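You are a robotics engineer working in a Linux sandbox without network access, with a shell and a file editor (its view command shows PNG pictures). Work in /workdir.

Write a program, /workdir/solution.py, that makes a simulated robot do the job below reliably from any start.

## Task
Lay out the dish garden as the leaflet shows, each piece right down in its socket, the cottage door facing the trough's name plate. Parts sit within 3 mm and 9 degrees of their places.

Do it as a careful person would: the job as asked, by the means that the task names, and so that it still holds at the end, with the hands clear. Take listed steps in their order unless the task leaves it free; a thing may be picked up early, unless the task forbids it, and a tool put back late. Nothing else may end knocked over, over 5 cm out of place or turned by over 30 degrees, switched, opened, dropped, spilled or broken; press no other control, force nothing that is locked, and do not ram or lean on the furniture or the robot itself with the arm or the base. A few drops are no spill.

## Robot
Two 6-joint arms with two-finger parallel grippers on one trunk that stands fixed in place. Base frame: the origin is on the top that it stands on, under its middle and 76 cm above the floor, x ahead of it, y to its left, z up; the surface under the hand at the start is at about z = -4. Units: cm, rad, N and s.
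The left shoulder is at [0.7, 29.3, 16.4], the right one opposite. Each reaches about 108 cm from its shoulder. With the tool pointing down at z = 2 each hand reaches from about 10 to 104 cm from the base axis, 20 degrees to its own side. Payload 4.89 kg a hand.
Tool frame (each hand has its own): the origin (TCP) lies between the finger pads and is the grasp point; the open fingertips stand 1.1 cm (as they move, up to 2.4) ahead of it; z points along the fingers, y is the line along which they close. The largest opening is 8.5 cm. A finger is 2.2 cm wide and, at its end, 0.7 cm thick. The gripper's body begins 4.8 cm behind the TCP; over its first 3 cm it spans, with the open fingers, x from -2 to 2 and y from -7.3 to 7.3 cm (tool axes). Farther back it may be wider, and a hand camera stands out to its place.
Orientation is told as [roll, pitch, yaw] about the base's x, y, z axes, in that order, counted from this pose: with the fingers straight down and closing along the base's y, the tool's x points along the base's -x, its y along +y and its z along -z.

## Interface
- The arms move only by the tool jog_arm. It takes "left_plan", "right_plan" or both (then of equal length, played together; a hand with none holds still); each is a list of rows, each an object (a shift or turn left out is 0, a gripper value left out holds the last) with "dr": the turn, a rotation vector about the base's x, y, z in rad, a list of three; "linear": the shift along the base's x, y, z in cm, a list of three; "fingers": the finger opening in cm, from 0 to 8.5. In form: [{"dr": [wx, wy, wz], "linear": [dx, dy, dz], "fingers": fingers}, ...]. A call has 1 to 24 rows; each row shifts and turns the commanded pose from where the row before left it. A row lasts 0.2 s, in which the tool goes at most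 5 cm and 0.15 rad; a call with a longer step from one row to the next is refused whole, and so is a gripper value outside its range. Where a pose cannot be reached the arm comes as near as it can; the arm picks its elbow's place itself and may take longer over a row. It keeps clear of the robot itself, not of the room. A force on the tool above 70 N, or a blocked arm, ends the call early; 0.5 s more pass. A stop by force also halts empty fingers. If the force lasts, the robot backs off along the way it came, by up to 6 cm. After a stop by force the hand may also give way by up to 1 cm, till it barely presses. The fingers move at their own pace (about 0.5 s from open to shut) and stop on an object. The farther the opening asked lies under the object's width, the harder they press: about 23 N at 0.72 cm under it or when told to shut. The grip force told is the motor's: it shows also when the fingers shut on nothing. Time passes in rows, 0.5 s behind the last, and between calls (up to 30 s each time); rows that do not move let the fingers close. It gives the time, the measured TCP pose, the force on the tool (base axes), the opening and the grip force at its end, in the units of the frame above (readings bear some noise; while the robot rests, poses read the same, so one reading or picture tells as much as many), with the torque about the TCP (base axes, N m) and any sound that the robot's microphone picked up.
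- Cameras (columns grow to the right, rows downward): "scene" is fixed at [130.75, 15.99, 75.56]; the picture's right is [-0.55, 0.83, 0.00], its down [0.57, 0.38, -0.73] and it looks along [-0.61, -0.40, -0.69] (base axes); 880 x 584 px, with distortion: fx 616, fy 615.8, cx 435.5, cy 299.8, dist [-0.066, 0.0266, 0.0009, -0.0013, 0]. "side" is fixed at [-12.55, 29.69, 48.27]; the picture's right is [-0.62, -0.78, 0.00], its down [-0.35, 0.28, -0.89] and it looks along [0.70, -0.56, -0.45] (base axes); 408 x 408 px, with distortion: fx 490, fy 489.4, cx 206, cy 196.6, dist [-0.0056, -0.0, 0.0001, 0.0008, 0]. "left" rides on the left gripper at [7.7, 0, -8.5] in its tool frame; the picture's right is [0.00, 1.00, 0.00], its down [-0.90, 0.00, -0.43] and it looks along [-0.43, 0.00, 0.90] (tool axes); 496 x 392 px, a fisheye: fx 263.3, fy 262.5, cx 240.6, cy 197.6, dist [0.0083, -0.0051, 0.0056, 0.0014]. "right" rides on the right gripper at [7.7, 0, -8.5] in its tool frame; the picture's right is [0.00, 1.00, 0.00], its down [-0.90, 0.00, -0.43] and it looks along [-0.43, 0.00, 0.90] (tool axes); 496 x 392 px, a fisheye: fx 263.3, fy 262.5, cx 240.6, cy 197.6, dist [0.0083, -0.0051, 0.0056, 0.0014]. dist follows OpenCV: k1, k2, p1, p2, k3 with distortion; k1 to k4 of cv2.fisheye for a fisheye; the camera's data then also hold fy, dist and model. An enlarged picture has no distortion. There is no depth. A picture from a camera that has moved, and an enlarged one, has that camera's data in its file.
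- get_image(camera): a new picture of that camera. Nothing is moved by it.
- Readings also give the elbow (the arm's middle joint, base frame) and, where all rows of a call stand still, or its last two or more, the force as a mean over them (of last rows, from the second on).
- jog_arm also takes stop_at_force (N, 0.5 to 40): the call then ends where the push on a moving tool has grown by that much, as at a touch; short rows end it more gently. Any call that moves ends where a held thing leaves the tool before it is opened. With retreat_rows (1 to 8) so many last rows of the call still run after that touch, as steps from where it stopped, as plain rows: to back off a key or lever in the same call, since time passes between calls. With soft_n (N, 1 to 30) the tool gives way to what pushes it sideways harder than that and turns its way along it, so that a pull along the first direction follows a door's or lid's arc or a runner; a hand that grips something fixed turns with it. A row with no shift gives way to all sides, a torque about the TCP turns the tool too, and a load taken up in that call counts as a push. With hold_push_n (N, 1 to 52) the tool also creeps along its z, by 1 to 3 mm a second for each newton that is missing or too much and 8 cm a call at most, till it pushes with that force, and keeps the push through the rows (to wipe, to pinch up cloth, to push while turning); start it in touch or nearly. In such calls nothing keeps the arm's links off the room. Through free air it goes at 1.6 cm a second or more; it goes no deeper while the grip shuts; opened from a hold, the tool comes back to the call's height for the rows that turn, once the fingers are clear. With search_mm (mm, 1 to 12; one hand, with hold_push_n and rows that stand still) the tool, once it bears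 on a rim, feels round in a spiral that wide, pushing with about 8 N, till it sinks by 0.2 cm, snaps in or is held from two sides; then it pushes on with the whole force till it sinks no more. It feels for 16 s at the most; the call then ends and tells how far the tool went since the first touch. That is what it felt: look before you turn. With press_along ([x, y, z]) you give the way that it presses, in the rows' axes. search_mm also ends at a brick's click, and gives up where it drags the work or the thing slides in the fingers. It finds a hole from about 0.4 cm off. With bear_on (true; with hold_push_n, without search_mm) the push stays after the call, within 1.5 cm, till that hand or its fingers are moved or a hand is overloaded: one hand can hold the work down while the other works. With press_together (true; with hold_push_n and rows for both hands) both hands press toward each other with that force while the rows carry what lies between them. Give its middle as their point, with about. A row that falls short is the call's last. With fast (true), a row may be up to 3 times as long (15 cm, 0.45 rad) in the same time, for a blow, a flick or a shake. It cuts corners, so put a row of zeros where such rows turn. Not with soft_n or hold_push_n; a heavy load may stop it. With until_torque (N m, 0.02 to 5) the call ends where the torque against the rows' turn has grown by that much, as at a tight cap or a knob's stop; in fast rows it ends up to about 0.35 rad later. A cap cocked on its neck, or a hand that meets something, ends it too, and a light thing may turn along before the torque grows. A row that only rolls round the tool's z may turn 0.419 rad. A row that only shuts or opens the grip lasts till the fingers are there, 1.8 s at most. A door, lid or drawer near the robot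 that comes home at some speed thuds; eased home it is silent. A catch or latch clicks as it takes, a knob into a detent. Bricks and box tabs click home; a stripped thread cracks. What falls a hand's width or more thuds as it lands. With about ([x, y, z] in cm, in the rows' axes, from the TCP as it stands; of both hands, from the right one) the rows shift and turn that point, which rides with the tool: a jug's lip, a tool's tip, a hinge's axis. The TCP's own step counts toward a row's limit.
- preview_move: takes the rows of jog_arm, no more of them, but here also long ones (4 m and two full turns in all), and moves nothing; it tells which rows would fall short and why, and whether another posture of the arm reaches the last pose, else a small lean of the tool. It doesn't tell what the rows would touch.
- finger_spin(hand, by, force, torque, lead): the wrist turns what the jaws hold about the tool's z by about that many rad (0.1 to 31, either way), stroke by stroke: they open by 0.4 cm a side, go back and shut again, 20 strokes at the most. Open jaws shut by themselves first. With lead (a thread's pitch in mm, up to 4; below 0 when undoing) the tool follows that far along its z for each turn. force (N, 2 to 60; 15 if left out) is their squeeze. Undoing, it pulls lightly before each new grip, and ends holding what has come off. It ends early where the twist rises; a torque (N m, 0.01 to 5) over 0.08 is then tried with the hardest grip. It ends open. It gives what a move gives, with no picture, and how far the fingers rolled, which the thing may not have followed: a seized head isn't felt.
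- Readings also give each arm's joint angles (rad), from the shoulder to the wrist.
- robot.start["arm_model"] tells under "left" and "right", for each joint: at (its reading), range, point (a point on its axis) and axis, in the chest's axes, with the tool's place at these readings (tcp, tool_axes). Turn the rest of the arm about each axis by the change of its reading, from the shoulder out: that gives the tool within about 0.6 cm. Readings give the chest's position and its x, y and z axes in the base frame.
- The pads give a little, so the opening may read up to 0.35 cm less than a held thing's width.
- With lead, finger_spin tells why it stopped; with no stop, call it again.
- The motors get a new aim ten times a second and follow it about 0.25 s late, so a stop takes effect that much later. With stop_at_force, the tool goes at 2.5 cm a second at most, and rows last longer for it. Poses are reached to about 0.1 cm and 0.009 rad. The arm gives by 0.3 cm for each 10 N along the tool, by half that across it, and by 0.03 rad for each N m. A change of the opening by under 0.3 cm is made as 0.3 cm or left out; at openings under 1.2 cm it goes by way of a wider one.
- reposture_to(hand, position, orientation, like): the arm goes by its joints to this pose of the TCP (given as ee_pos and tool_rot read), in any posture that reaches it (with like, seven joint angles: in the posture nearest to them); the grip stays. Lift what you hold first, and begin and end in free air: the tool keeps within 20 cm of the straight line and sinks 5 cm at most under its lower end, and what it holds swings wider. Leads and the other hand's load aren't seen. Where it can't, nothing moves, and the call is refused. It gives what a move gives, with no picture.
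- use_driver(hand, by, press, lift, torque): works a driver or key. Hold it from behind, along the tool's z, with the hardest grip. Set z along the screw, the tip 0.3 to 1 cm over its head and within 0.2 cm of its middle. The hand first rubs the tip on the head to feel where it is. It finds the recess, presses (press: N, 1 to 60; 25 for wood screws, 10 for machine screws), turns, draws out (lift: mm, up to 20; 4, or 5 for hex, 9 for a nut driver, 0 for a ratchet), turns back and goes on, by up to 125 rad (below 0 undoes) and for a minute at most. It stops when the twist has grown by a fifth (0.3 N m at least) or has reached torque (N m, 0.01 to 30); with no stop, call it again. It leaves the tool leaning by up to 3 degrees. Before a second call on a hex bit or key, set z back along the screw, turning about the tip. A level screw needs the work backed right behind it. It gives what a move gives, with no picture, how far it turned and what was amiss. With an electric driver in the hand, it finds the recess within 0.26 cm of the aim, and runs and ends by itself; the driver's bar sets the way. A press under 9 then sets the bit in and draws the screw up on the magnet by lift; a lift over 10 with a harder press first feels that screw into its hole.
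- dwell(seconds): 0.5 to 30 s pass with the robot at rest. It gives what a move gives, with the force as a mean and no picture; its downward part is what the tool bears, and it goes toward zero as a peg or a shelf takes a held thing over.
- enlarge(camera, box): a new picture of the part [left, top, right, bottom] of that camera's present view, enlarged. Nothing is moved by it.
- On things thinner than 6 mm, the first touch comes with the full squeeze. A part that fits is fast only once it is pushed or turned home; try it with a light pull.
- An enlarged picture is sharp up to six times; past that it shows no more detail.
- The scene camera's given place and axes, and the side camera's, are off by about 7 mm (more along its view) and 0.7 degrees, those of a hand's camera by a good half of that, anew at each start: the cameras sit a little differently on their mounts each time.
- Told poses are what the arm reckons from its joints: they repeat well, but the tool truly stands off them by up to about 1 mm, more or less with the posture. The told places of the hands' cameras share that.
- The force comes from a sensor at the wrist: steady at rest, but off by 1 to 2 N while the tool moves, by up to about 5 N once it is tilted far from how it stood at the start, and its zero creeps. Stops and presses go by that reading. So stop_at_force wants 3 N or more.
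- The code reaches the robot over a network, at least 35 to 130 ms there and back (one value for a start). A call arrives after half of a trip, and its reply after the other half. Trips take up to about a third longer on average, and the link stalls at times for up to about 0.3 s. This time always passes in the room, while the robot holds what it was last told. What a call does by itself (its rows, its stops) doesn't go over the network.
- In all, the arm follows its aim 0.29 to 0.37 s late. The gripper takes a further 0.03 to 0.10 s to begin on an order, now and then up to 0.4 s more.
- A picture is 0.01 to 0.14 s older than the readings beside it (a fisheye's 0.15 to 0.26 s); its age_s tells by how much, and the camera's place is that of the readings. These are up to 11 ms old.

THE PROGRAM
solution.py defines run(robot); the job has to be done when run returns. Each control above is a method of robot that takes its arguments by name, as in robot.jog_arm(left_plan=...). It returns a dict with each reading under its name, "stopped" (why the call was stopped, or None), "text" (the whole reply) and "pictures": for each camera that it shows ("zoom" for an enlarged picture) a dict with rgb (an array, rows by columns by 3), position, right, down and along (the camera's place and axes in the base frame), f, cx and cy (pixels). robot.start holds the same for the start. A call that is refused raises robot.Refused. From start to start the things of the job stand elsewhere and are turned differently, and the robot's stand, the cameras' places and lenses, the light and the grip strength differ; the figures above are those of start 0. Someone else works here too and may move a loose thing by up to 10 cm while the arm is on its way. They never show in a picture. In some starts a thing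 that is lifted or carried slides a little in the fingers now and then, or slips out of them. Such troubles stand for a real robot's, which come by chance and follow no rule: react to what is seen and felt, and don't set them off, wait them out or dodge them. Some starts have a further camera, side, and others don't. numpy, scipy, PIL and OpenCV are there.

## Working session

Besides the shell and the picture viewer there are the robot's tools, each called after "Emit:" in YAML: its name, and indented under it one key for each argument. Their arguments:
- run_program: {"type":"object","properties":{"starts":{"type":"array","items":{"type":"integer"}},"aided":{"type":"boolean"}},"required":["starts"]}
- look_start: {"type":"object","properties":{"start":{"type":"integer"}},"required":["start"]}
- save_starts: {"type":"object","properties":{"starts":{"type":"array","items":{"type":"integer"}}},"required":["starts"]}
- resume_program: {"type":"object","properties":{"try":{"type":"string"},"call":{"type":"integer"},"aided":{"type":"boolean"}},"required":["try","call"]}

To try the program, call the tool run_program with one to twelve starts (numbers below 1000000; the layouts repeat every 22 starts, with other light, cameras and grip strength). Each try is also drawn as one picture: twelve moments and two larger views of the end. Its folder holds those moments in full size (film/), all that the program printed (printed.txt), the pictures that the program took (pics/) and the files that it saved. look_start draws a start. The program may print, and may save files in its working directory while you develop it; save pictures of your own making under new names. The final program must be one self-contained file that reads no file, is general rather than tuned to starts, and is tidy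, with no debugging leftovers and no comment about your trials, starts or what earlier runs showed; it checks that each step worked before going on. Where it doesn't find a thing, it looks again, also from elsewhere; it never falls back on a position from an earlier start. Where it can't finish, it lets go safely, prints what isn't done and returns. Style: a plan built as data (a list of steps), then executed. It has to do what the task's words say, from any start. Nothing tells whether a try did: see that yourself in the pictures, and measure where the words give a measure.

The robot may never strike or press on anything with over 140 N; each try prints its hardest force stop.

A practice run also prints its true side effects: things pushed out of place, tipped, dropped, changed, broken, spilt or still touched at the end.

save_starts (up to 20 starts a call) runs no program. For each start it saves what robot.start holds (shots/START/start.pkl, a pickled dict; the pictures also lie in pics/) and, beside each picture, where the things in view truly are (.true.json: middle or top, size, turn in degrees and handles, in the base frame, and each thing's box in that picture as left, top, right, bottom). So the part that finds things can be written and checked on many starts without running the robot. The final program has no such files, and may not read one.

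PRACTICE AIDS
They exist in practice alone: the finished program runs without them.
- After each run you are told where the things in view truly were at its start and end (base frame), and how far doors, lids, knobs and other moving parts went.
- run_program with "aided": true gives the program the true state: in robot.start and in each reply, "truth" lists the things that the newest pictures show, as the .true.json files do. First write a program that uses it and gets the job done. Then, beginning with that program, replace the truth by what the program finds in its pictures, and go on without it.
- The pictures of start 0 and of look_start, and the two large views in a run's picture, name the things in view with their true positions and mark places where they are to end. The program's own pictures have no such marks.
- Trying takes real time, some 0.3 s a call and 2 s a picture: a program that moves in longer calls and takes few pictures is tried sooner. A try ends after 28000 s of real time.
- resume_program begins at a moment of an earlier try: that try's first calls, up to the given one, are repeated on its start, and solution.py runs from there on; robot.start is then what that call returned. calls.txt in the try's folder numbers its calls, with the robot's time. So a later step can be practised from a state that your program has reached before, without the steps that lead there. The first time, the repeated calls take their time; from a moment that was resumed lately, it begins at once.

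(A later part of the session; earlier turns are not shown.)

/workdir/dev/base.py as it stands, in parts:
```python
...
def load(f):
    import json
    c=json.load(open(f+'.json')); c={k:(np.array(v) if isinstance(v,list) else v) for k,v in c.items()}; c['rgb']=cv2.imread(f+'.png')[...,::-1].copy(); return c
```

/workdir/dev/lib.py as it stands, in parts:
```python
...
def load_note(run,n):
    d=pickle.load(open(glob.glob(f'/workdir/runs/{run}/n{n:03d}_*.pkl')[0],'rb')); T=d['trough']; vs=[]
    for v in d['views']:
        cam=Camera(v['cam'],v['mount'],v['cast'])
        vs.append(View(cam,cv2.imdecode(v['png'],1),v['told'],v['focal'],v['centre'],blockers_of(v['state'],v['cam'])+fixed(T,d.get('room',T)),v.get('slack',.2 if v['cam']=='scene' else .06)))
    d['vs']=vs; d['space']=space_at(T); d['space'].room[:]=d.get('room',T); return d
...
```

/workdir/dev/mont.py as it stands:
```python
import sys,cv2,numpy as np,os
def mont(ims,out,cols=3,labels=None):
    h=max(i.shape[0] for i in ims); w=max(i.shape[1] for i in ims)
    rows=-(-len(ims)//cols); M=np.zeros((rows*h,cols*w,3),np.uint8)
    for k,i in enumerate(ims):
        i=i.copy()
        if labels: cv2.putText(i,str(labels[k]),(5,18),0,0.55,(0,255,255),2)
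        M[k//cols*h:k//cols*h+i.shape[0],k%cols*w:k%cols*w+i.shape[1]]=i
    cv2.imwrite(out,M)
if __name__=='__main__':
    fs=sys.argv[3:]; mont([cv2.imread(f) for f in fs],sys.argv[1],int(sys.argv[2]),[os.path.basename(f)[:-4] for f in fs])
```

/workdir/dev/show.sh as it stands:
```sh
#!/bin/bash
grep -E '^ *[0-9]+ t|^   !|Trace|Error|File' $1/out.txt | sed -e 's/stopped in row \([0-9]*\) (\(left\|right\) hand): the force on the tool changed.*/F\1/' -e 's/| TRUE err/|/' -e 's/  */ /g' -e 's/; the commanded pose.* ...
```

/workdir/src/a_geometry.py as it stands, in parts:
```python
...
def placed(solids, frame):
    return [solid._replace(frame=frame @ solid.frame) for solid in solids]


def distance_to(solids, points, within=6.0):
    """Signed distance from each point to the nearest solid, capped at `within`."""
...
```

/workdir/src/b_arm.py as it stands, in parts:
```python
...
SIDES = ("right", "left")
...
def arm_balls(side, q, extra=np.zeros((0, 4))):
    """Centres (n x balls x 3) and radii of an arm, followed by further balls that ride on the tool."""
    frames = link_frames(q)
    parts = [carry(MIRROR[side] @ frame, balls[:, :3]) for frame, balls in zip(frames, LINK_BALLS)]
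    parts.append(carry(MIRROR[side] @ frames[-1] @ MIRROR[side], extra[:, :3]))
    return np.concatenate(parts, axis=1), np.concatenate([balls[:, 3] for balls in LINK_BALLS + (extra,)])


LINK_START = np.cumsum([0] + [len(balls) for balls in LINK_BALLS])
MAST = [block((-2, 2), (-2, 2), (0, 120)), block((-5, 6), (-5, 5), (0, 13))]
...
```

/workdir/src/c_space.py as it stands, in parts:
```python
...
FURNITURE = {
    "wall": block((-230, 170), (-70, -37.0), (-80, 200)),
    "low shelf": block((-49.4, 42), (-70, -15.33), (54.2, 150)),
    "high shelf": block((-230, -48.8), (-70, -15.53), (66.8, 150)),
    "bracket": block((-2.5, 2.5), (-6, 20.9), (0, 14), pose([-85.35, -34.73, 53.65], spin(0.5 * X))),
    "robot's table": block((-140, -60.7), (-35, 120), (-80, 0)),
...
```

View /workdir/v/a.jpg

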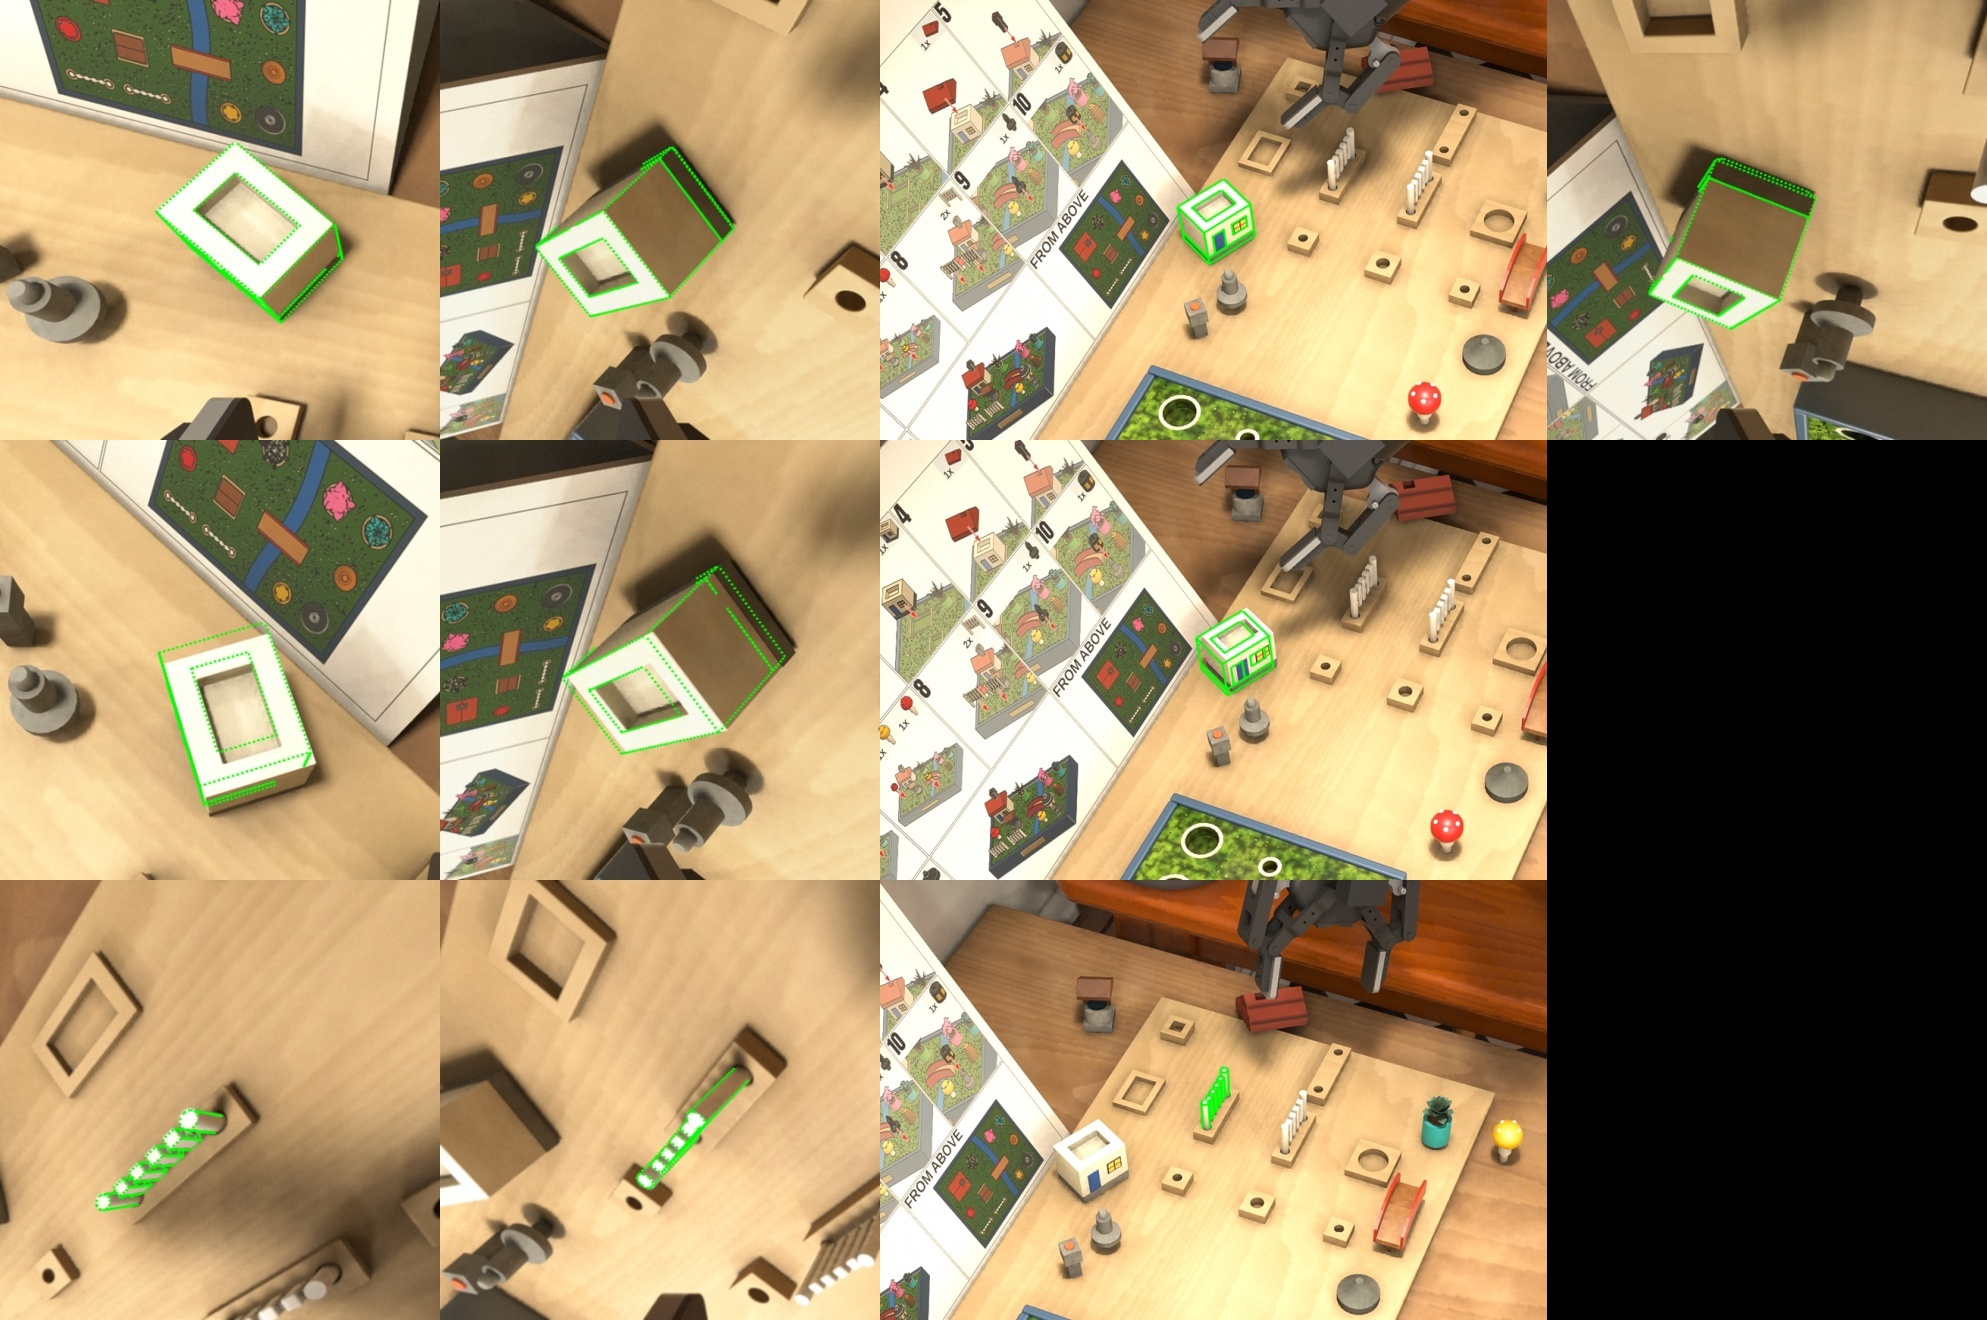

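View /workdir/runs/025_start96/pics/000_scene.png

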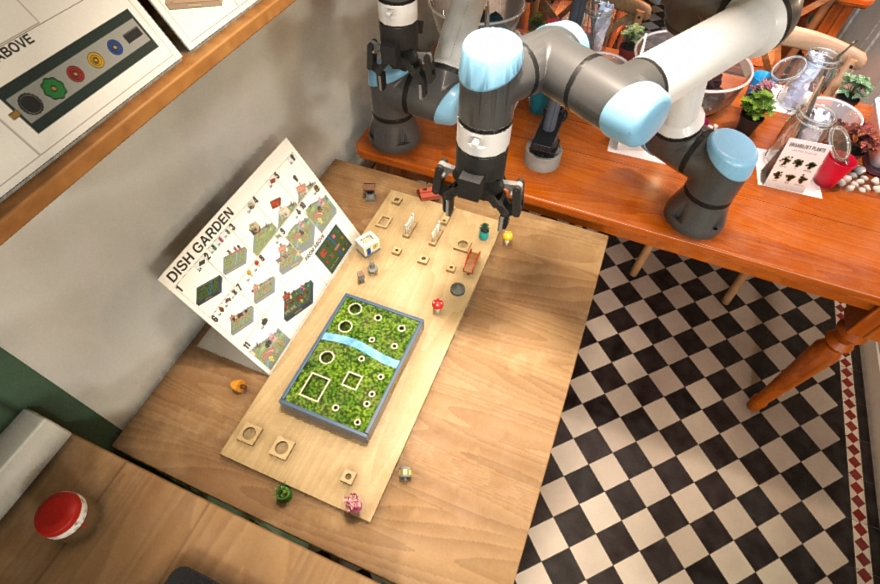

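```bash
cd /workdir; bash dev/show.sh runs/025_start102 170 | grep -n "cottage roof" | head -60
```

```text
3: 3 t70 c29 found cottage roof q 0.90 foot [-20.68 -6.67 -2.79] tilt 0.0 yaw -138 S | [ 0.07 0.07 -0.04] tilt 0 yaw 43.0 foot -2.8 REG [('track', 0.94)]
66: 66 t582 c219 move cottage roof left stage w4.40 cost 4.8 tilts 30/30 cam low tip-foot [ 0.79 -0. 0.92] 
67: 67 t602 c225 confirm cottage roof q 0.92 foot [-20.86 -6.59 -2.8 ] tilt 0.0 yaw -137 S True | [-0.12 0.14 -0.05] tilt 0 yaw 43.0 foot -2.8
68: 68 t602 c225 move cottage roof left stage w4.40 cost 4.4 tilts 30/30 cam low tip-foot [ 0.79 -0. 0.92] 
70: 70 t639 c238 sight cottage roof q 0.78 foot [-13.92 25.11 -2.8 ] tilt 0.5 yaw 134 moved [-0.01 0.02 0.02] 1.06 | [-0.09 0.04 0.05] tilt 1 yaw -45.0 foot -2.8
71: 71 t647 c242 move cottage roof right seat w5.40 cost 1.2 tilts 10/10 cam low tip-foot [-0. -0.16 0.61] 
72: 72 t660 c247 confirm cottage roof q 0.51 foot [-13.8 25.16 -4. ] tilt 0.1 yaw 135 S False | [ 0.15 0.2 -0.05] tilt 0 yaw -45.0 foot -4.0
73: 73 t669 c252 study cottage roof q 0.86 foot [-13.99 24.98 -3.99] tilt 0.1 yaw 135 S | [-0.05 0.02 -0.04] tilt 0 yaw -45.0 foot -4.0
74: 74 t669 c252 move cottage roof right seat w5.40 cost 1.1 tilts 10/10 cam low tip-foot [-0. -0.16 0.61] 
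75: 75 t677 c255 confirm cottage roof q 0.56 foot [-13.96 24.99 -3.99] tilt 0.0 yaw 135 S False | [-0.01 0.03 -0.04] tilt 0 yaw -45.0 foot -4.0
76: 76 t686 c260 study cottage roof q 0.86 foot [-14. 25. -3.98] tilt 0.1 yaw 135 S | [-0.05 0.04 -0.03] tilt 0 yaw -45.0 foot -4.0
77: 77 t686 c260 move cottage roof right seat w5.40 cost 1.1 tilts 10/10 cam low tip-foot [-0. -0.16 0.61] 
78: 78 t694 c263 confirm cottage roof q 0.58 foot [-13.96 25. -3.98] tilt 0.0 yaw 135 S False | [-0.02 0.04 -0.03] tilt 0 yaw -45.0 foot -4.0
79: 79 t703 c268 study cottage roof q 0.86 foot [-13.98 24.99 -3.99] tilt 0.0 yaw 135 S | [-0.04 0.03 -0.04] tilt 0 yaw -45.0 foot -4.0
80: 80 t703 c268 move cottage roof right seat w5.40 cost 1.1 tilts 10/10 cam low tip-foot [ 0. -0.16 0.61] 
81: 81 t711 c271 confirm cottage roof q 0.56 foot [-13.95 25. -3.99] tilt 0.0 yaw 135 S False | [-0. 0.03 -0.04] tilt 0 yaw -45.0 foot -4.0
82: 82 t720 c276 study cottage roof q 0.84 foot [-14. 25. -3.99] tilt 0.0 yaw 135 S | [-0.05 0.04 -0.04] tilt 0 yaw -45.0 foot -4.0
83: 83 t720 c276 move cottage roof right seat w5.40 cost 1.1 tilts 10/10 cam low tip-foot [ 0. -0.16 0.61] 
84: 84 t728 c279 confirm cottage roof q 0.59 foot [-13.96 24.99 -3.99] tilt 0.0 yaw 135 S False | [-0.01 0.02 -0.04] tilt 0 yaw -45.0 foot -4.0
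85: 85 t737 c284 study cottage roof q 0.87 foot [-13.98 25. -3.99] tilt 0.0 yaw 135 S | [-0.03 0.03 -0.04] tilt 0 yaw -45.0 foot -4.0
86: 86 t737 c284 move cottage roof right seat w5.40 cost 1.1 tilts 10/10 cam low tip-foot [-0. -0.16 0.61] 
87: 87 t746 c287 confirm cottage roof q 0.59 foot [-13.98 24.99 -3.99] tilt 0.0 yaw 135 S False | [-0.03 0.03 -0.04] tilt 0 yaw -45.0 foot -4.0
88: 88 t754 c292 study cottage roof q 0.85 foot [-13.99 25. -3.99] tilt 0.0 yaw 135 S | [-0.04 0.03 -0.04] tilt 0 yaw -45.0 foot -4.0
89: 89 t754 c292 move cottage roof right seat w5.40 cost 1.1 tilts 10/10 cam low tip-foot [-0. -0.16 0.61] 
90: 90 t763 c295 confirm cottage roof q 0.56 foot [-13.99 25. -3.99] tilt 0.0 yaw 135 S False | [-0.04 0.03 -0.04] tilt 0 yaw -45.0 foot -4.0
91: 91 t772 c300 study cottage roof q 0.85 foot [-14. 25. -3.99] tilt 0.0 yaw 135 S | [-0.05 0.04 -0.04] tilt 0 yaw -45.0 foot -4.0
92: 92 t772 c300 move cottage roof right seat w5.40 cost 1.1 tilts 10/10 cam low tip-foot [ 0. -0.16 0.61] 
93: 93 t780 c303 confirm cottage roof q 0.55 foot [-13.94 25.01 -3.99] tilt 0.1 yaw 135 S False | [ 0.01 0.04 -0.04] tilt 0 yaw -45.0 foot -4.0
94: 94 t789 c308 study cottage roof q 0.87 foot [-13.99 24.98 -3.98] tilt 0.0 yaw 135 S | [-0.04 0.01 -0.03] tilt 0 yaw -45.0 foot -4.0
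95: 95 t789 c308 move cottage roof right seat w5.40 cost 1.1 tilts 10/10 cam low tip-foot [-0. -0.16 0.61] 
96: 96 t798 c311 confirm cottage roof q 0.57 foot [-13.96 25. -3.98] tilt 0.0 yaw 135 S False | [-0.01 0.03 -0.03] tilt 0 yaw -45.0 foot -4.0
217:216 t1579 c658 study cottage roof q 0.87 foot [-13.92 24.95 -4. ] tilt 0.0 yaw 135 S | [-0.18 -0.05 -0.05] tilt 0 yaw -45.0 foot -4.0
218:217 t1579 c658 move cottage roof right seat w5.40 cost 1.2 tilts 10/10 cam low tip-foot [-0. -0.16 0.61] 
219:218 t1594 c663 confirm cottage roof q 0.59 foot [-13.74 25.01 -4. ] tilt 0.0 yaw 135 S False | [-0. 0.01 -0.05] tilt 0 yaw -45.0 foot -4.0
220:219 t1603 c668 study cottage roof q 0.85 foot [-13.78 25.02 -3.99] tilt 0.0 yaw 135 S | [-0.04 0.02 -0.04] tilt 0 yaw -45.0 foot -4.0
221:220 t1603 c668 move cottage roof right seat w5.40 cost 1.1 tilts 10/10 cam low tip-foot [ 0. -0.16 0.61] 
222:221 t1612 c671 confirm cottage roof q 0.58 foot [-13.77 25.01 -3.99] tilt 0.0 yaw 135 S False | [-0.03 0.02 -0.04] tilt 0 yaw -45.0 foot -4.0
223:222 t1620 c676 study cottage roof q 0.84 foot [-13.76 25.02 -3.99] tilt 0.0 yaw 135 S | [-0.02 0.02 -0.04] tilt 0 yaw -45.0 foot -4.0
224:223 t1620 c676 move cottage roof right seat w5.40 cost 1.1 tilts 10/10 cam low tip-foot [-0. -0.16 0.61] 
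225:224 t1628 c679 confirm cottage roof q 0.58 foot [-13.77 25.02 -3.99] tilt 0.0 yaw 135 S False | [-0.02 0.03 -0.04] tilt 0 yaw -45.0 foot -4.0
226:225 t1637 c684 study cottage roof q 0.85 foot [-13.77 25.03 -3.99] tilt 0.0 yaw 135 S | [-0.03 0.04 -0.04] tilt 0 yaw -45.0 foot -4.0
227:226 t1637 c684 move cottage roof right seat w5.40 cost 1.1 tilts 10/10 cam low tip-foot [-0. -0.16 0.61] 
228:227 t1646 c687 confirm cottage roof q 0.57 foot [-13.76 25.03 -3.99] tilt 0.0 yaw 135 S False | [-0.02 0.03 -0.04] tilt 0 yaw -45.0 foot -4.0
229:228 t1654 c692 study cottage roof q 0.86 foot [-13.77 25.03 -4. ] tilt 0.1 yaw 135 S | [-0.03 0.03 -0.04] tilt 0 yaw -45.0 foot -4.0
230:229 t1654 c692 move cottage roof right seat w5.40 cost 1.1 tilts 10/10 cam low tip-foot [ 0. -0.16 0.61] 
231:230 t1663 c695 confirm cottage roof q 0.56 foot [-13.75 25.02 -3.99] tilt 0.0 yaw 135 S False | [-0.01 0.03 -0.04] tilt 0 yaw -45.0 foot -4.0
232:231 t1672 c700 study cottage roof q 0.85 foot [-13.77 25.03 -4. ] tilt 0.0 yaw 135 S | [-0.03 0.04 -0.04] tilt 0 yaw -45.0 foot -4.0
233:232 t1672 c700 move cottage roof right seat w5.40 cost 1.1 tilts 10/10 cam low tip-foot [ 0. -0.16 0.61] 
234:233 t1680 c703 confirm cottage roof q 0.56 foot [-13.74 25.02 -3.99] tilt 0.0 yaw 135 S False | [-0. 0.03 -0.04] tilt 0 yaw -45.0 foot -4.0
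235:234 t1689 c708 study cottage roof q 0.85 foot [-13.79 25.02 -3.99] tilt 0.0 yaw 135 S | [-0.05 0.02 -0.04] tilt 0 yaw -45.0 foot -4.0
236:235 t1689 c708 move cottage roof right seat w5.40 cost 1.1 tilts 10/10 cam low tip-foot [-0. -0.16 0.61] 
237:236 t1698 c711 confirm cottage roof q 0.57 foot [-13.76 25.04 -3.99] tilt 0.0 yaw 135 S False | [-0.02 0.05 -0.04] tilt 0 yaw -45.0 foot -4.0
238:237 t1706 c716 study cottage roof q 0.87 foot [-13.77 25. -4. ] tilt 0.0 yaw 135 S | [-0.03 0.01 -0.05] tilt 0 yaw -45.0 foot -4.0
239:238 t1706 c716 move cottage roof right seat w5.40 cost 1.1 tilts 10/10 cam low tip-foot [-0. -0.16 0.61] 
240:239 t1715 c719 confirm cottage roof q 0.57 foot [-13.79 25.02 -3.99] tilt 0.0 yaw 135 S False | [-0.05 0.02 -0.04] tilt 0 yaw -45.0 foot -4.0
241:240 t1724 c724 study cottage roof q 0.85 foot [-13.78 25.01 -3.99] tilt 0.0 yaw 135 S | [-0.04 0.01 -0.04] tilt 0 yaw -45.0 foot -4.0
242:241 t1724 c724 move cottage roof right seat w5.40 cost 1.1 tilts 10/10 cam low tip-foot [ 0. -0.16 0.61] 
243:242 t1732 c727 confirm cottage roof q 0.57 foot [-13.77 25.01 -3.99] tilt 0.0 yaw 135 S False | [-0.03 0.01 -0.04] tilt 0 yaw -45.0 foot -4.0
244:243 t1741 c732 study cottage roof q 0.84 foot [-13.78 25.02 -4. ] tilt 0.0 yaw 135 S | [-0.04 0.02 -0.04] tilt 0 yaw -45.0 foot -4.0
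245:244 t1741 c732 move cottage roof right seat w5.40 cost 1.1 tilts 10/10 cam low tip-foot [-0. -0.16 0.61] 
```

```bash
cd /workdir; bash dev/show.sh runs/025_start104 260 | grep -B6 -A3 "leant" | head -60
```

```text
 52 t364 c151 move cottage roof right seat w4.40 cost 4.2 tilts 50/50 cam low tip-foot [0.58 0. 1.4 ] 
 53 t383 c154 confirm cottage roof q 0.95 foot [-21.72 -6.02 -2.8 ] tilt 0.0 yaw -82 S True | [ 0.07 -0.07 -0.05] tilt 0 yaw 98.0 foot -2.8
 54 t383 c154 move cottage roof right seat w4.40 cost 4.0 tilts 50/50 cam low tip-foot [0.39 0. 1.56] 
 55 t393 c158 gripped 4.40 4.40 [0.9, 1.3, -0.3] 
 56 t408 c166 sight cottage roof q 0.73 foot [ 8.76 -4.54 4.96] tilt 0.5 yaw 0 moved [ 0.1 -0.02 0.05] 0.42 | [0.16 0.03 0.01] tilt 0 yaw -180.0 foot 4.9 REG [('track', 0.81), ('r', 0.75, [0.16, -0.02]), ('s', 0.93, [-0.1, 0.06])]
 57 t415 c169 touch [ 0. -0.04 0.05] [0.9, -0.5, 2.0] True 
 ! 171 None {'the right forearm leant on something, up to 42 N': ''}
 58 t418 c173 check cottage roof q 0.77 foot [ 8.81 -4.46 3.35] tilt 0.4 yaw 0 off [0.09 0.02 0.05] | [ 0.09 -0. -0. ] tilt 0 yaw -180.0 foot 3.3 REG [('track', 0.8), ('s', 0.8, [-0.01, -0.01]), ('r', 0.85, [-0.02, -0.06])]
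 59 t418 c173 move red toadstool left stage w2.50 cost 0.8 tilts 20/20 cam low tip-foot [ 0.12 -0.46 1.73] 
 ! 174 None {'the right forearm leant on something, up to 52 N': ''}
 60 t457 c179 confirm red toadstool q 0.91 foot [-19.35 -11.46 -2.79] tilt 0.0 yaw -11 S True | [0.14 0.09 0.01] tilt 0 yaw 89.0 foot -2.8
 61 t457 c179 move red toadstool left stage w2.50 cost 0.4 tilts 20/20 cam low tip-foot [ 0.12 -0.46 1.73] 
 62 t469 c183 gripped 2.45 2.50 [-0.3, -0.3, 1.6] 
```

```bash
cd /workdir; sed -n 160,178p runs/025_start104/calls.txt | cut -c1-420; cat dev/lib.py | head -70; bash dev/show.sh runs/025_start104 200 | sed -n 44,53p
```

```text
160 396.6 s jog_arm
161 403.8 s jog_arm
162 406.7 s jog_arm
163 406.9 s enlarge
164 408.4 s jog_arm
165 408.5 s enlarge
166 408.6 s enlarge
167 410.8 s jog_arm
168 411.9 s jog_arm
169 415.0 s jog_arm
170 416.3 s jog_arm
171 417.8 s jog_arm
172 418.0 s enlarge
173 418.3 s enlarge
174 446.8 s jog_arm
175 448.4 s jog_arm
176 454.6 s jog_arm
177 457.1 s jog_arm
178 457.2 s enlarge
import glob,os,sys
os.environ.setdefault('OPENBLAS_NUM_THREADS','1')
for _f in sorted(glob.glob('/workdir/src/[a-z]_*.py')): exec(compile(open(_f).read(),_f,'exec'))
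import pickle,json,time
sys.path.insert(0,'/workdir/dev')
from mont import mont
np.set_printoptions(precision=2,suppress=True,linewidth=160)
def start(i): return pickle.load(open(f'/workdir/shots/{i}/start.pkl','rb'))
def truth(i):
    T={}
    for f in glob.glob(f'/workdir/shots/{i}/pics/000_*.true.json'):
        for th in json.load(open(f))['things']: T[(th['name'],tuple(th['centre']))]=th
    return list(T.values())
def stand(i):
    f=[t['centre'] for t in truth(i) if t['name']=='picket fence']; f=np.mean(f,0); return np.round(f[:2]-[40.5,-20.95])
def logs(runs=(0,17,3,21,14,5),tag='012'):
    out=[]
    for i in runs:
        for e in pickle.load(open(f'/workdir/runs/{tag}_start{i}/log.pkl','rb')): e['start']=i; out.append(e)
    return out
def draw(view,items,scale=1,reach=None):
    im=cv2.resize(view.rgb[...,::-1],None,fx=scale,fy=scale,interpolation=cv2.INTER_AREA if scale<1 else cv2.INTER_CUBIC).copy()
    for sh,fr in items:
        e=visible_edges(sh,fr,view,0.08)
        for p in e.pixels: cv2.circle(im,tuple(np.round(((p+.5)*scale-.5)*8).astype(int)),6,(0,255,0),-1,cv2.LINE_AA,3)
    return im
TNAME={'plug echeveria':'echeveria','plug nerve plant':'nerve plant','plug fern':'fern','cottage':'cottage','cottage roof':'cottage roof','cottage chimney':'chimney','straw beehive':'beehive','garden bridge':'bridge','wishing well':'well','red':'red toadstool','yellow':'yellow toadstool','picket fence':'fence','lantern post':'lantern post','lantern firebox':'firebox','lantern roof':'lantern roof'}

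O=np.array([79.8,-19.275,0])
def undist(cam,p,zoom=1):
    K=np.array([[p['f'],0,p['cx']-.5],[0,p.get('fy',p['f']),p['cy']-.5],[0,0,1]]); K2=K.copy(); K2[1,1]=K[0,0]
    im=cv2.undistort(np.ascontiguousarray(p['rgb']),K,np.array(p['dist'],float),None,K2); q=dict(p); q['rgb']=im; return View.of(cam,q)
def blockers_of(state,cam):
    out=[]
    for h in SIDES:
        T=pose(state[h+'_ee_pos'],Rotation.from_euler('xyz',state[h+'_tool_rot']).as_matrix()@TOOL_DOWN)
        out+=arm_blockers(h,np.delete(state[h+'_joint angles'],2),T,state[h+'_opening'],h==cam)
    return out
def kname(t): return TNAME.get(t['name'],'toadstool')
def new_pieces(): return [Piece(k) for k in KINDS.values()]+[Piece(KINDS['fence'])]
def compare(p,T):
    """error of piece against the truth list"""
    if p.frame is None: return None
    c=[t for t in T if kname(t)==p.kind.name or (kname(t)=='toadstool' and 'toadstool' in p.kind.name)]
    t=min(c,key=lambda t:np.linalg.norm(t['centre']-p.middle)); mid=carry(p.frame,[0,0,t['size'][2]/2])
    dy=(yaw_of(p.frame)/DEG-t['yaw']-180); per=360/max(p.kind.repeats,1); dy=(dy+per/2)%per-per/2 if p.kind.repeats and t['tilt']<30 else 0
    return mid-t['centre'],tilt_of(p.frame)/DEG,t['tilt'],dy
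def logviews(i,cal):
    T,c=cal[i]; cams={n:Camera(n,*c[n]) for n in c}; L=logs([i])
    for e in L: e['view']=View.of(cams[e['cam']],e['pic'],blockers_of(e['state'],e['cam'])+fixed(T,T))
    return T,L
def note(*a,**k): pass
PLAN=LEAFLET
def fixed(T,room): return [(TRAY_SHAPE,T)]+[(s,room) for s in SCREENS]
def space_at(T):
    sp=Space(); sp.room[:]=T; sp.trough[:]=T; return sp
def load_note(run,n):
    d=pickle.load(open(glob.glob(f'/workdir/runs/{run}/n{n:03d}_*.pkl')[0],'rb')); T=d['trough']; vs=[]
    for v in d['views']:
        cam=Camera(v['cam'],v['mount'],v['cast'])
        vs.append(View(cam,cv2.imdecode(v['png'],1),v['told'],v['focal'],v['centre'],blockers_of(v['state'],v['cam'])+fixed(T,d.get('room',T)),v.get('slack',.2 if v['cam']=='scene' else .06)))
    d['vs']=vs; d['space']=space_at(T); d['space'].room[:]=d.get('room',T); return d
def pic_view(run,n,cam,blockers):
    p=json.load(open(f'/workdir/runs/{run}/pics/{n:03d}_zoom.json')); p['rgb']=cv2.imread(f'/workdir/runs/{run}/pics/{n:03d}_zoom.png')[...,::-1]
    return View.of(cam,p,blockers)
def true_err(kind,frame,T):
    c=[t for t in T if kname(t)==kind.name or (kname(t)=='toadstool' and 'toadstool' in kind.name and 'toad' in t['name'])]
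    if not c or frame is None: return None
    t=min(c,key=lambda t:np.linalg.norm(t['centre']-carry(frame,kind.shape.middle)))
    return carry(frame,[0,0,t['size'][2]/2])-t['centre'],round(tilt_of(frame)/DEG,1),t['tilt']
 44 t314 c128 check fern q 0.88 foot [ 2.02 -5.51 -0.58] tilt 0.2 yaw 0 off [-0. -0.02 0.02] | [0.11 0.14 0.07] tilt 0 yaw 107.0 foot -0.6 REG [('track', 0.87), ('s', 0.87, [-0.01, -0.01]), ('r', 0.92
 45 t314 c128 move cottage right seat w3.60 cost 2.8 tilts 0/0 cam low tip-foot [-0. -0. 1.35] 
 46 t327 c132 confirm cottage q 0.74 foot [-39.31 -20.55 -4. ] tilt 0.1 yaw 4 S True | [0.08 0.01 0. ] tilt 0 yaw -176.0 foot -4.0
 47 t327 c132 move cottage right seat w3.60 cost 2.3 tilts 0/0 cam low tip-foot [-0. 0. 1.35] 
 48 t337 c136 gripped 3.60 3.60 [0.7, -0.3, -0.3] 
 49 t354 c144 sight cottage q 0.77 foot [ 8.72 -4.41 1.45] tilt 0.7 yaw 0 moved [0.02 0.05 0.01] 0.49 | [ 0.1 0.02 -0.05] tilt 0 yaw 180.0 foot 1.5 REG [('track', 0.88), ('r', 0.89, [-0.02, -0.08]), (
 50 t361 c147 touch [0.07 0.05 0.01] [0.1, -0.6, 0.4] True 
 51 t364 c151 check cottage q 0.80 foot [ 8.75 -4.47 -0.18] tilt 0.6 yaw 0 off [0.04 0.03 0.02] | [0.04 0.01 0.02] tilt 0 yaw -180.0 foot -0.2 REG [('track', 0.84), ('s', 0.83, [-0.01, -0.01]), ('r', 
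 52 t364 c151 move cottage roof right seat w4.40 cost 4.2 tilts 50/50 cam low tip-foot [0.58 0. 1.4 ] 
 53 t383 c154 confirm cottage roof q 0.95 foot [-21.72 -6.02 -2.8 ] tilt 0.0 yaw -82 S True | [ 0.07 -0.07 -0.05] tilt 0 yaw 98.0 foot -2.8
```

```bash
cd /workdir; cat > dev/t70.py <<'E'
exec(open('/workdir/dev/lib.py').read())
run=sys.argv[1]
for n in map(int,sys.argv[2:]):
    d=load_note(run,n); st=d['state']; sp=d['space']
    for side in SIDES:
        q=np.delete(st[side+'_joint angles'],2); c,r=arm_balls(side,q); c=c[0]
        print(n,side,q.round(2),st[side+'_ee_pos'],st[side+'_elbow'])
        if side=='right':
            for name,s in list(FURNITURE.items())+[('mast',None)]:
                g=distance_to(placed([s],sp.room) if s else MAST,c,30)-r; k=g[LINK_START[1]:].argmin()+LINK_START[1]
                if g[k]<6: print('   ',name,round(float(g[k]),1),'ball',k,np.searchsorted(LINK_START,k,'right')-1,c[k],r[k])
E
python dev/t70.py 025_start104 56 58; ls runs/025_start104/film; python - <<'E'
import cv2,numpy as np
d='/workdir/runs/025_start104/pics/'
ims=[cv2.resize(cv2.imread(d+f),(880,584)) for f in ('163_zoom.png','172_zoom.png')]
cv2.imwrite('/workdir/v/a.jpg',np.hstack(ims))
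E
```

```text
56 right [-0.    0.74  1.79  3.4   1.57 -0.01] [82.21, -28.8, 7.96] [34.59, -41.38, 47.89]
    low shelf 1.3 ball 16 2 [ 35.09 -40.46  47.15] 5.8
    leaflet 2.4 ball 27 2 [ 57.2  -41.7   15.88] 6.1
    leaflet stand 3.2 ball 27 2 [ 57.2  -41.7   15.88] 6.1
56 left [-0.6  -0.2   2.    1.8   1.57 -0.  ] [46.39, 53.39, 24.92] [-0.6, 36.7, 58.1]
58 right [-0.    0.71  1.79  3.37  1.57 -0.  ] [82.26, -28.76, 9.38] [33.71, -41.41, 48.7]
    low shelf 0.5 ball 16 2 [ 34.22 -40.48  47.95] 5.8
    leaflet 3.1 ball 27 2 [ 57.26 -41.75  17.36] 6.1
    leaflet stand 4.3 ball 27 2 [ 57.26 -41.75  17.36] 6.1
58 left [-0.6  -0.2   2.    1.8   1.57 -0.  ] [46.41, 53.36, 24.88] [-0.6, 36.7, 58.1]
00_0s.png
01_28s.png
02_97s.png
03_128s.png
04_196s.png
05_248s.png
06_354s.png
07_471s.png
08_666s.png
09_826s.png
10_1077s.png
11_1099s.png[ WARN:0@0.019] global loadsave.cpp:275 findDecoder imread_('/workdir/runs/025_start104/pics/163_zoom.png'): can't open/read file: check file path/integrity
Traceback (most recent call last):
  File "<stdin>", line 3, in <module>
cv2.error: OpenCV(4.12.0) /io/opencv/modules/imgproc/src/resize.cpp:4208: error: (-215:Assertion failed) !ssize.empty() in function 'resize'
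```

```bash
cd /workdir; cat > dev/t71.py <<'E'
exec(open('/workdir/dev/lib.py').read())
# light statistics per run: casts, and mean quality of confirm/sight/check
rows=[]
for run in sorted(glob.glob('/workdir/runs/02[045]_*')+glob.glob('/workdir/runs/018_*')):
    casts={}
    for f in sorted(glob.glob(run+'/n*_check.pkl')+glob.glob(run+'/n*_study.pkl')):
        for v in pickle.load(open(f,'rb'))['views']: casts[v['cam']]=v['cast']
        if len(casts)==3: break
    import re
    out=open(run+'/out.txt').read()
    def q(tag,kind=''): 
        x=[float(a) for a in re.findall(tag+' '+kind+r'[a-z ]*q ([\d.]+)',out)]; return (np.median(x) if x else np.nan)
    print(run[14:].ljust(13),*[casts.get(c,np.zeros(3)) for c in ('scene','left','right')],'conf %.2f sight %.2f check %.2f | cottage %.2f fence %.2f post %.2f'%(q('confirm'),q('sight'),q('check'),q('confirm','cottage q'[:-1]),q('confirm','fence'),q('confirm','lantern post')),len(re.findall('study',out)))
E
python dev/t71.py
```

```text
018_start0    [ 0.08 -0.01  0.02] [-0.04 -0.01  0.04] [0.02 0.03 0.  ] conf 0.89 sight 0.80 check 0.85 | cottage 0.88 fence 0.86 post 0.95 8
018_start14   [-0.01  0.02 -0.01] [-0.11  0.07 -0.04] [-0.04  0.03 -0.01] conf 0.90 sight 0.75 check 0.84 | cottage 0.88 fence 0.84 post 0.92 5
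018_start17   [ 0.04 -0.11  0.09] [ 0.06 -0.06  0.05] [ 0.06 -0.04  0.04] conf 0.84 sight 0.78 check 0.82 | cottage 0.89 fence 0.79 post 0.77 6
018_start21   [ 0.11 -0.02  0.03] [ 0.17 -0.03  0.03] [-0.05  0.04 -0.03] conf 0.87 sight 0.79 check 0.84 | cottage 0.85 fence 0.92 post 0.90 8
018_start5    [ 0.06 -0.   -0.02] [-0.05  0.   -0.01] [ 0.08  0.01 -0.01] conf 0.88 sight 0.82 check 0.86 | cottage 0.87 fence 0.89 post 0.91 11
018_start8    [ 0.14 -0.02  0.02] [-0.05 -0.02  0.01] [ 0.04 -0.02  0.01] conf 0.86 sight 0.80 check 0.82 | cottage 0.84 fence 0.91 post 0.91 9
020_start46   [ 0.21 -0.06  0.07] [ 0.25 -0.05  0.05] [ 0.23 -0.07  0.06] conf 0.84 sight 0.77 check 0.86 | cottage 0.83 fence 0.79 post 0.91 6
020_start48   [ 0.05 -0.02  0.02] [-0.18 -0.   -0.03] [-0.01  0.01 -0.02] conf 0.89 sight 0.83 check 0.83 | cottage 0.93 fence 0.92 post 0.95 8
020_start50   [0.17 0.   0.03] [ 0.05 -0.01  0.04] [0.13 0.01 0.02] conf 0.83 sight 0.81 check 0.86 | cottage 0.76 fence 0.73 post 0.89 33
020_start53   [ 0.13  0.02 -0.01] [-0.06  0.02 -0.01] [-0.03  0.02 -0.02] conf 0.91 sight 0.79 check 0.85 | cottage 0.94 fence 0.88 post 0.94 4
020_start54   [ 0.2  -0.01  0.03] [ 0.12 -0.01  0.04] [ 0.01 -0.02  0.04] conf 0.87 sight 0.73 check 0.81 | cottage 0.87 fence 0.94 post 0.90 7
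020_start55   [-0.04  0.01  0.03] [-0.06 -0.01  0.03] [0.05 0.   0.04] conf 0.90 sight 0.80 check 0.82 | cottage 0.90 fence 0.88 post 0.93 8
020_start57   [-0.   -0.04  0.06] [ 0.02 -0.01  0.03] [-0.05  0.04 -0.  ] conf 0.81 sight 0.72 check 0.77 | cottage 0.85 fence 0.77 post 0.91 7
020_start59   [ 0.07  0.02 -0.01] [ 0.1  -0.04  0.03] [0.04 0.01 0.  ] conf 0.85 sight 0.79 check 0.83 | cottage 0.84 fence 0.87 post 0.85 4
020_start60   [ 0.07 -0.01 -0.01] [ 0.  0. -0.] [-0.08  0.02 -0.02] conf 0.87 sight 0.78 check 0.85 | cottage 0.80 fence 0.89 post 0.95 8
020_start62   [ 0.09 -0.03  0.02] [ 0.13 -0.01  0.  ] [ 0.04  0.01 -0.01] conf 0.89 sight 0.80 check 0.85 | cottage 0.85 fence 0.92 post 0.89 4
020_start63   [ 0.22 -0.02  0.06] [ 0.13 -0.04  0.04] [ 0.11 -0.05  0.04] conf 0.88 sight 0.77 check 0.80 | cottage 0.88 fence 0.84 post 0.91 4
020_start64   [0.18 0.   0.01] [-0.12 -0.    0.01] [-0.03 -0.04  0.02] conf 0.91 sight 0.78 check 0.83 | cottage 0.89 fence 0.90 post 0.95 4
024_start67   [ 0.02 -0.09  0.09] [-0.   -0.    0.04] [-0.05 -0.04  0.07] conf 0.79 sight 0.76 check 0.75 | cottage 0.81 fence 0.66 post 0.83 5
024_start69   [ 0.03  0.07 -0.01] [-0.02  0.03  0.  ] [ 0.04 -0.01  0.04] conf 0.77 sight 0.79 check 0.79 | cottage 0.76 fence 0.90 post 0.87 17
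024_start70   [-0.01  0.    0.01] [-0.06 -0.05  0.04] [ 0.18 -0.05  0.07] conf 0.81 sight 0.76 check 0.76 | cottage 0.83 fence 0.81 post 0.92 23
024_start72   [ 0.09 -0.02  0.03] [0.04 0.03 0.01] [-0.05  0.    0.02] conf 0.79 sight 0.72 check 0.79 | cottage 0.66 fence 0.76 post 0.79 17
024_start73   [-0.01 -0.09  0.03] [-0.02 -0.03  0.01] [ 0.04 -0.04  0.03] conf 0.86 sight 0.81 check 0.85 | cottage 0.81 fence 0.89 post 0.96 4
024_start75   [ 0.26 -0.07  0.06] [ 0.15 -0.01  0.07] [ 0.07 -0.01  0.03] conf 0.85 sight 0.77 check 0.82 | cottage 0.86 fence 0.81 post 0.91 5
024_start76   [0.01 0.02 0.01] [0.01 0.04 0.02] [-0.08  0.01  0.03] conf 0.84 sight 0.76 check 0.81 | cottage 0.82 fence 0.87 post 0.88 9
024_start77   [ 0.03 -0.02  0.  ] [ 0.11 -0.03  0.03] [-0.01 -0.02  0.01] conf 0.85 sight 0.78 check 0.82 | cottage 0.84 fence 0.81 post 0.92 7
024_start78   [-0.24 -0.01  0.01] [0.09 0.01 0.02] [ 0.09 -0.02  0.02] conf 0.88 sight 0.76 check 0.83 | cottage 0.84 fence 0.90 post 0.95 3
024_start81   [ 0.07  0.05 -0.02] [ 0.14 -0.02  0.03] [ 0.02  0.01 -0.01] conf 0.88 sight 0.75 check 0.83 | cottage 0.94 fence 0.89 post 0.89 4
024_start84   [ 0.05 -0.02  0.04] [-0.03  0.02  0.  ] [-0.06 -0.01 -0.01] conf 0.86 sight 0.80 check 0.85 | cottage 0.90 fence 0.88 post 0.81 17
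024_start85   [ 0.02 -0.    0.03] [-0.09 -0.02  0.04] [-0.16  0.02  0.01] conf 0.83 sight 0.80 check 0.82 | cottage 0.86 fence 0.83 post 0.87 8
025_start101  [0.12 0.   0.  ] [ 0.05  0.   -0.  ] [-0.07 -0.01 -0.01] conf 0.84 sight 0.81 check 0.84 | cottage 0.94 fence 0.90 post 0.84 7
025_start102  [ 0.24 -0.09  0.08] [ 0.17 -0.02  0.  ] [ 0.18 -0.01  0.05] conf 0.57 sight 0.78 check 0.81 | cottage 0.57 fence 0.85 post 0.93 48
025_start104  [ 0.24 -0.06  0.05] [ 0.16 -0.03  0.01] [0.1  0.   0.01] conf 0.88 sight 0.77 check 0.85 | cottage 0.84 fence 0.93 post 0.93 7
025_start105  [ 0.05 -0.03  0.02] [-0.03 -0.03  0.02] [ 0.02 -0.01  0.01] conf 0.85 sight 0.76 check 0.81 | cottage 0.80 fence 0.91 post 0.81 10
025_start107  [-0.06 -0.04  0.07] [ 0.04 -0.02  0.06] [-0.1  -0.03  0.03] conf 0.73 sight 0.72 check 0.73 | cottage 0.67 fence 0.64 post 0.86 16
025_start108  [0.06 0.   0.02] [0.13 0.04 0.01] [0.11 0.02 0.03] conf 0.89 sight 0.78 check 0.81 | cottage 0.93 fence 0.90 post 0.93 4
025_start109  [ 0.16 -0.01  0.01] [ 0.22 -0.01  0.  ] [ 0.09 -0.05  0.03] conf 0.86 sight 0.81 check 0.84 | cottage 0.81 fence 0.89 post 0.87 9
025_start88   [-0.06 -0.    0.02] [-0.09 -0.   -0.  ] [-0.07 -0.03  0.03] conf 0.80 sight 0.77 check 0.80 | cottage 0.68 fence 0.54 post 0.60 21
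025_start90   [ 0.23 -0.04 -0.01] [ 0.3  -0.14  0.  ] [ 0.18  0.02 -0.01] conf 0.82 sight 0.82 check 0.84 | cottage 0.79 fence 0.69 post 0.90 10
025_start93   [ 0.08 -0.02  0.  ] [ 0.07 -0.01  0.  ] [ 0.02 -0.04  0.03] conf 0.78 sight 0.64 check 0.74 | cottage 0.74 fence 0.67 post 0.84 13
025_start94   [ 0.06  0.02 -0.01] [-0.05  0.04  0.  ] [-0.03  0.04 -0.04] conf 0.87 sight 0.83 check 0.86 | cottage 0.90 fence 0.90 post 0.95 7
025_start96   [ 0.33 -0.15  0.05] [ 0.19 -0.03  0.05] [ 0.2  -0.05  0.04] conf 0.88 sight 0.84 check 0.79 | cottage nan fence nan post nan 47
```

Emit:
save_starts:
  starts: [200,201,202,203,204,205,206,207,208,209,210,211,212,213,214,215,216,217,218,219]

```text
shots/200: start.pkl, pics/000_scene.true.json, pics/000_right.true.json, pics/000_left.true.json, pics/000_side.true.json
shots/201: start.pkl, pics/000_scene.true.json, pics/000_right.true.json, pics/000_left.true.json, pics/000_side.true.json
shots/202: start.pkl, pics/000_scene.true.json, pics/000_right.true.json, pics/000_left.true.json, pics/000_side.true.json
shots/203: start.pkl, pics/000_scene.true.json, pics/000_right.true.json, pics/000_left.true.json, pics/000_side.true.json
shots/204: start.pkl, pics/000_scene.true.json, pics/000_right.true.json, pics/000_left.true.json, pics/000_side.true.json
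shots/205: start.pkl, pics/000_scene.true.json, pics/000_right.true.json, pics/000_left.true.json, pics/000_side.true.json
shots/206: start.pkl, pics/000_scene.true.json, pics/000_right.true.json, pics/000_left.true.json, pics/000_side.true.json
shots/207: start.pkl, pics/000_scene.true.json, pics/000_right.true.json, pics/000_left.true.json, pics/000_side.true.json
shots/208: start.pkl, pics/000_scene.true.json, pics/000_right.true.json, pics/000_left.true.json, pics/000_side.true.json
shots/209: start.pkl, pics/000_scene.true.json, pics/000_right.true.json, pics/000_left.true.json, pics/000_side.true.json
shots/210: start.pkl, pics/000_scene.true.json, pics/000_right.true.json, pics/000_left.true.json, pics/000_side.true.json
shots/211: start.pkl, pics/000_scene.true.json, pics/000_right.true.json, pics/000_left.true.json, pics/000_side.true.json
shots/212: start.pkl, pics/000_scene.true.json, pics/000_right.true.json, pics/000_left.true.json, pics/000_side.true.json
shots/213: start.pkl, pics/000_scene.true.json, pics/000_right.true.json, pics/000_left.true.json, pics/000_side.true.json
shots/214: start.pkl, pics/000_scene.true.json, pics/000_right.true.json, pics/000_left.true.json, pics/000_side.true.json
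shots/215: start.pkl, pics/000_scene.true.json, pics/000_right.true.json, pics/000_left.true.json, pics/000_side.true.json
shots/216: start.pkl, pics/000_scene.true.json, pics/000_right.true.json, pics/000_left.true.json, pics/000_side.true.json
shots/217: start.pkl, pics/000_scene.true.json, pics/000_right.true.json, pics/000_left.true.json, pics/000_side.true.json
shots/218: start.pkl, pics/000_scene.true.json, pics/000_right.true.json, pics/000_left.true.json, pics/000_side.true.json
shots/219: start.pkl, pics/000_scene.true.json, pics/000_right.true.json, pics/000_left.true.json, pics/000_side.true.json
```

Emit:
save_starts:
  starts: [220,221,222,223,224,225,226,227,228,229,230,231,232,233,234,235,236,237,238,239]

```text
shots/220: start.pkl, pics/000_scene.true.json, pics/000_right.true.json, pics/000_left.true.json, pics/000_side.true.json
shots/221: start.pkl, pics/000_scene.true.json, pics/000_right.true.json, pics/000_left.true.json, pics/000_side.true.json
shots/222: start.pkl, pics/000_scene.true.json, pics/000_right.true.json, pics/000_left.true.json, pics/000_side.true.json
shots/223: start.pkl, pics/000_scene.true.json, pics/000_right.true.json, pics/000_left.true.json, pics/000_side.true.json
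shots/224: start.pkl, pics/000_scene.true.json, pics/000_right.true.json, pics/000_left.true.json, pics/000_side.true.json
shots/225: start.pkl, pics/000_scene.true.json, pics/000_right.true.json, pics/000_left.true.json, pics/000_side.true.json
shots/226: start.pkl, pics/000_scene.true.json, pics/000_right.true.json, pics/000_left.true.json, pics/000_side.true.json
shots/227: start.pkl, pics/000_scene.true.json, pics/000_right.true.json, pics/000_left.true.json, pics/000_side.true.json
shots/228: start.pkl, pics/000_scene.true.json, pics/000_right.true.json, pics/000_left.true.json, pics/000_side.true.json
shots/229: start.pkl, pics/000_scene.true.json, pics/000_right.true.json, pics/000_left.true.json, pics/000_side.true.json
shots/230: start.pkl, pics/000_scene.true.json, pics/000_right.true.json, pics/000_left.true.json, pics/000_side.true.json
shots/231: start.pkl, pics/000_scene.true.json, pics/000_right.true.json, pics/000_left.true.json, pics/000_side.true.json
shots/232: start.pkl, pics/000_scene.true.json, pics/000_right.true.json, pics/000_left.true.json, pics/000_side.true.json
shots/233: start.pkl, pics/000_scene.true.json, pics/000_right.true.json, pics/000_left.true.json, pics/000_side.true.json
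shots/234: start.pkl, pics/000_scene.true.json, pics/000_right.true.json, pics/000_left.true.json, pics/000_side.true.json
shots/235: start.pkl, pics/000_scene.true.json, pics/000_right.true.json, pics/000_left.true.json, pics/000_side.true.json
shots/236: start.pkl, pics/000_scene.true.json, pics/000_right.true.json, pics/000_left.true.json, pics/000_side.true.json
shots/237: start.pkl, pics/000_scene.true.json, pics/000_right.true.json, pics/000_left.true.json, pics/000_side.true.json
shots/238: start.pkl, pics/000_scene.true.json, pics/000_right.true.json, pics/000_left.true.json, pics/000_side.true.json
shots/239: start.pkl, pics/000_scene.true.json, pics/000_right.true.json, pics/000_left.true.json, pics/000_side.true.json
```

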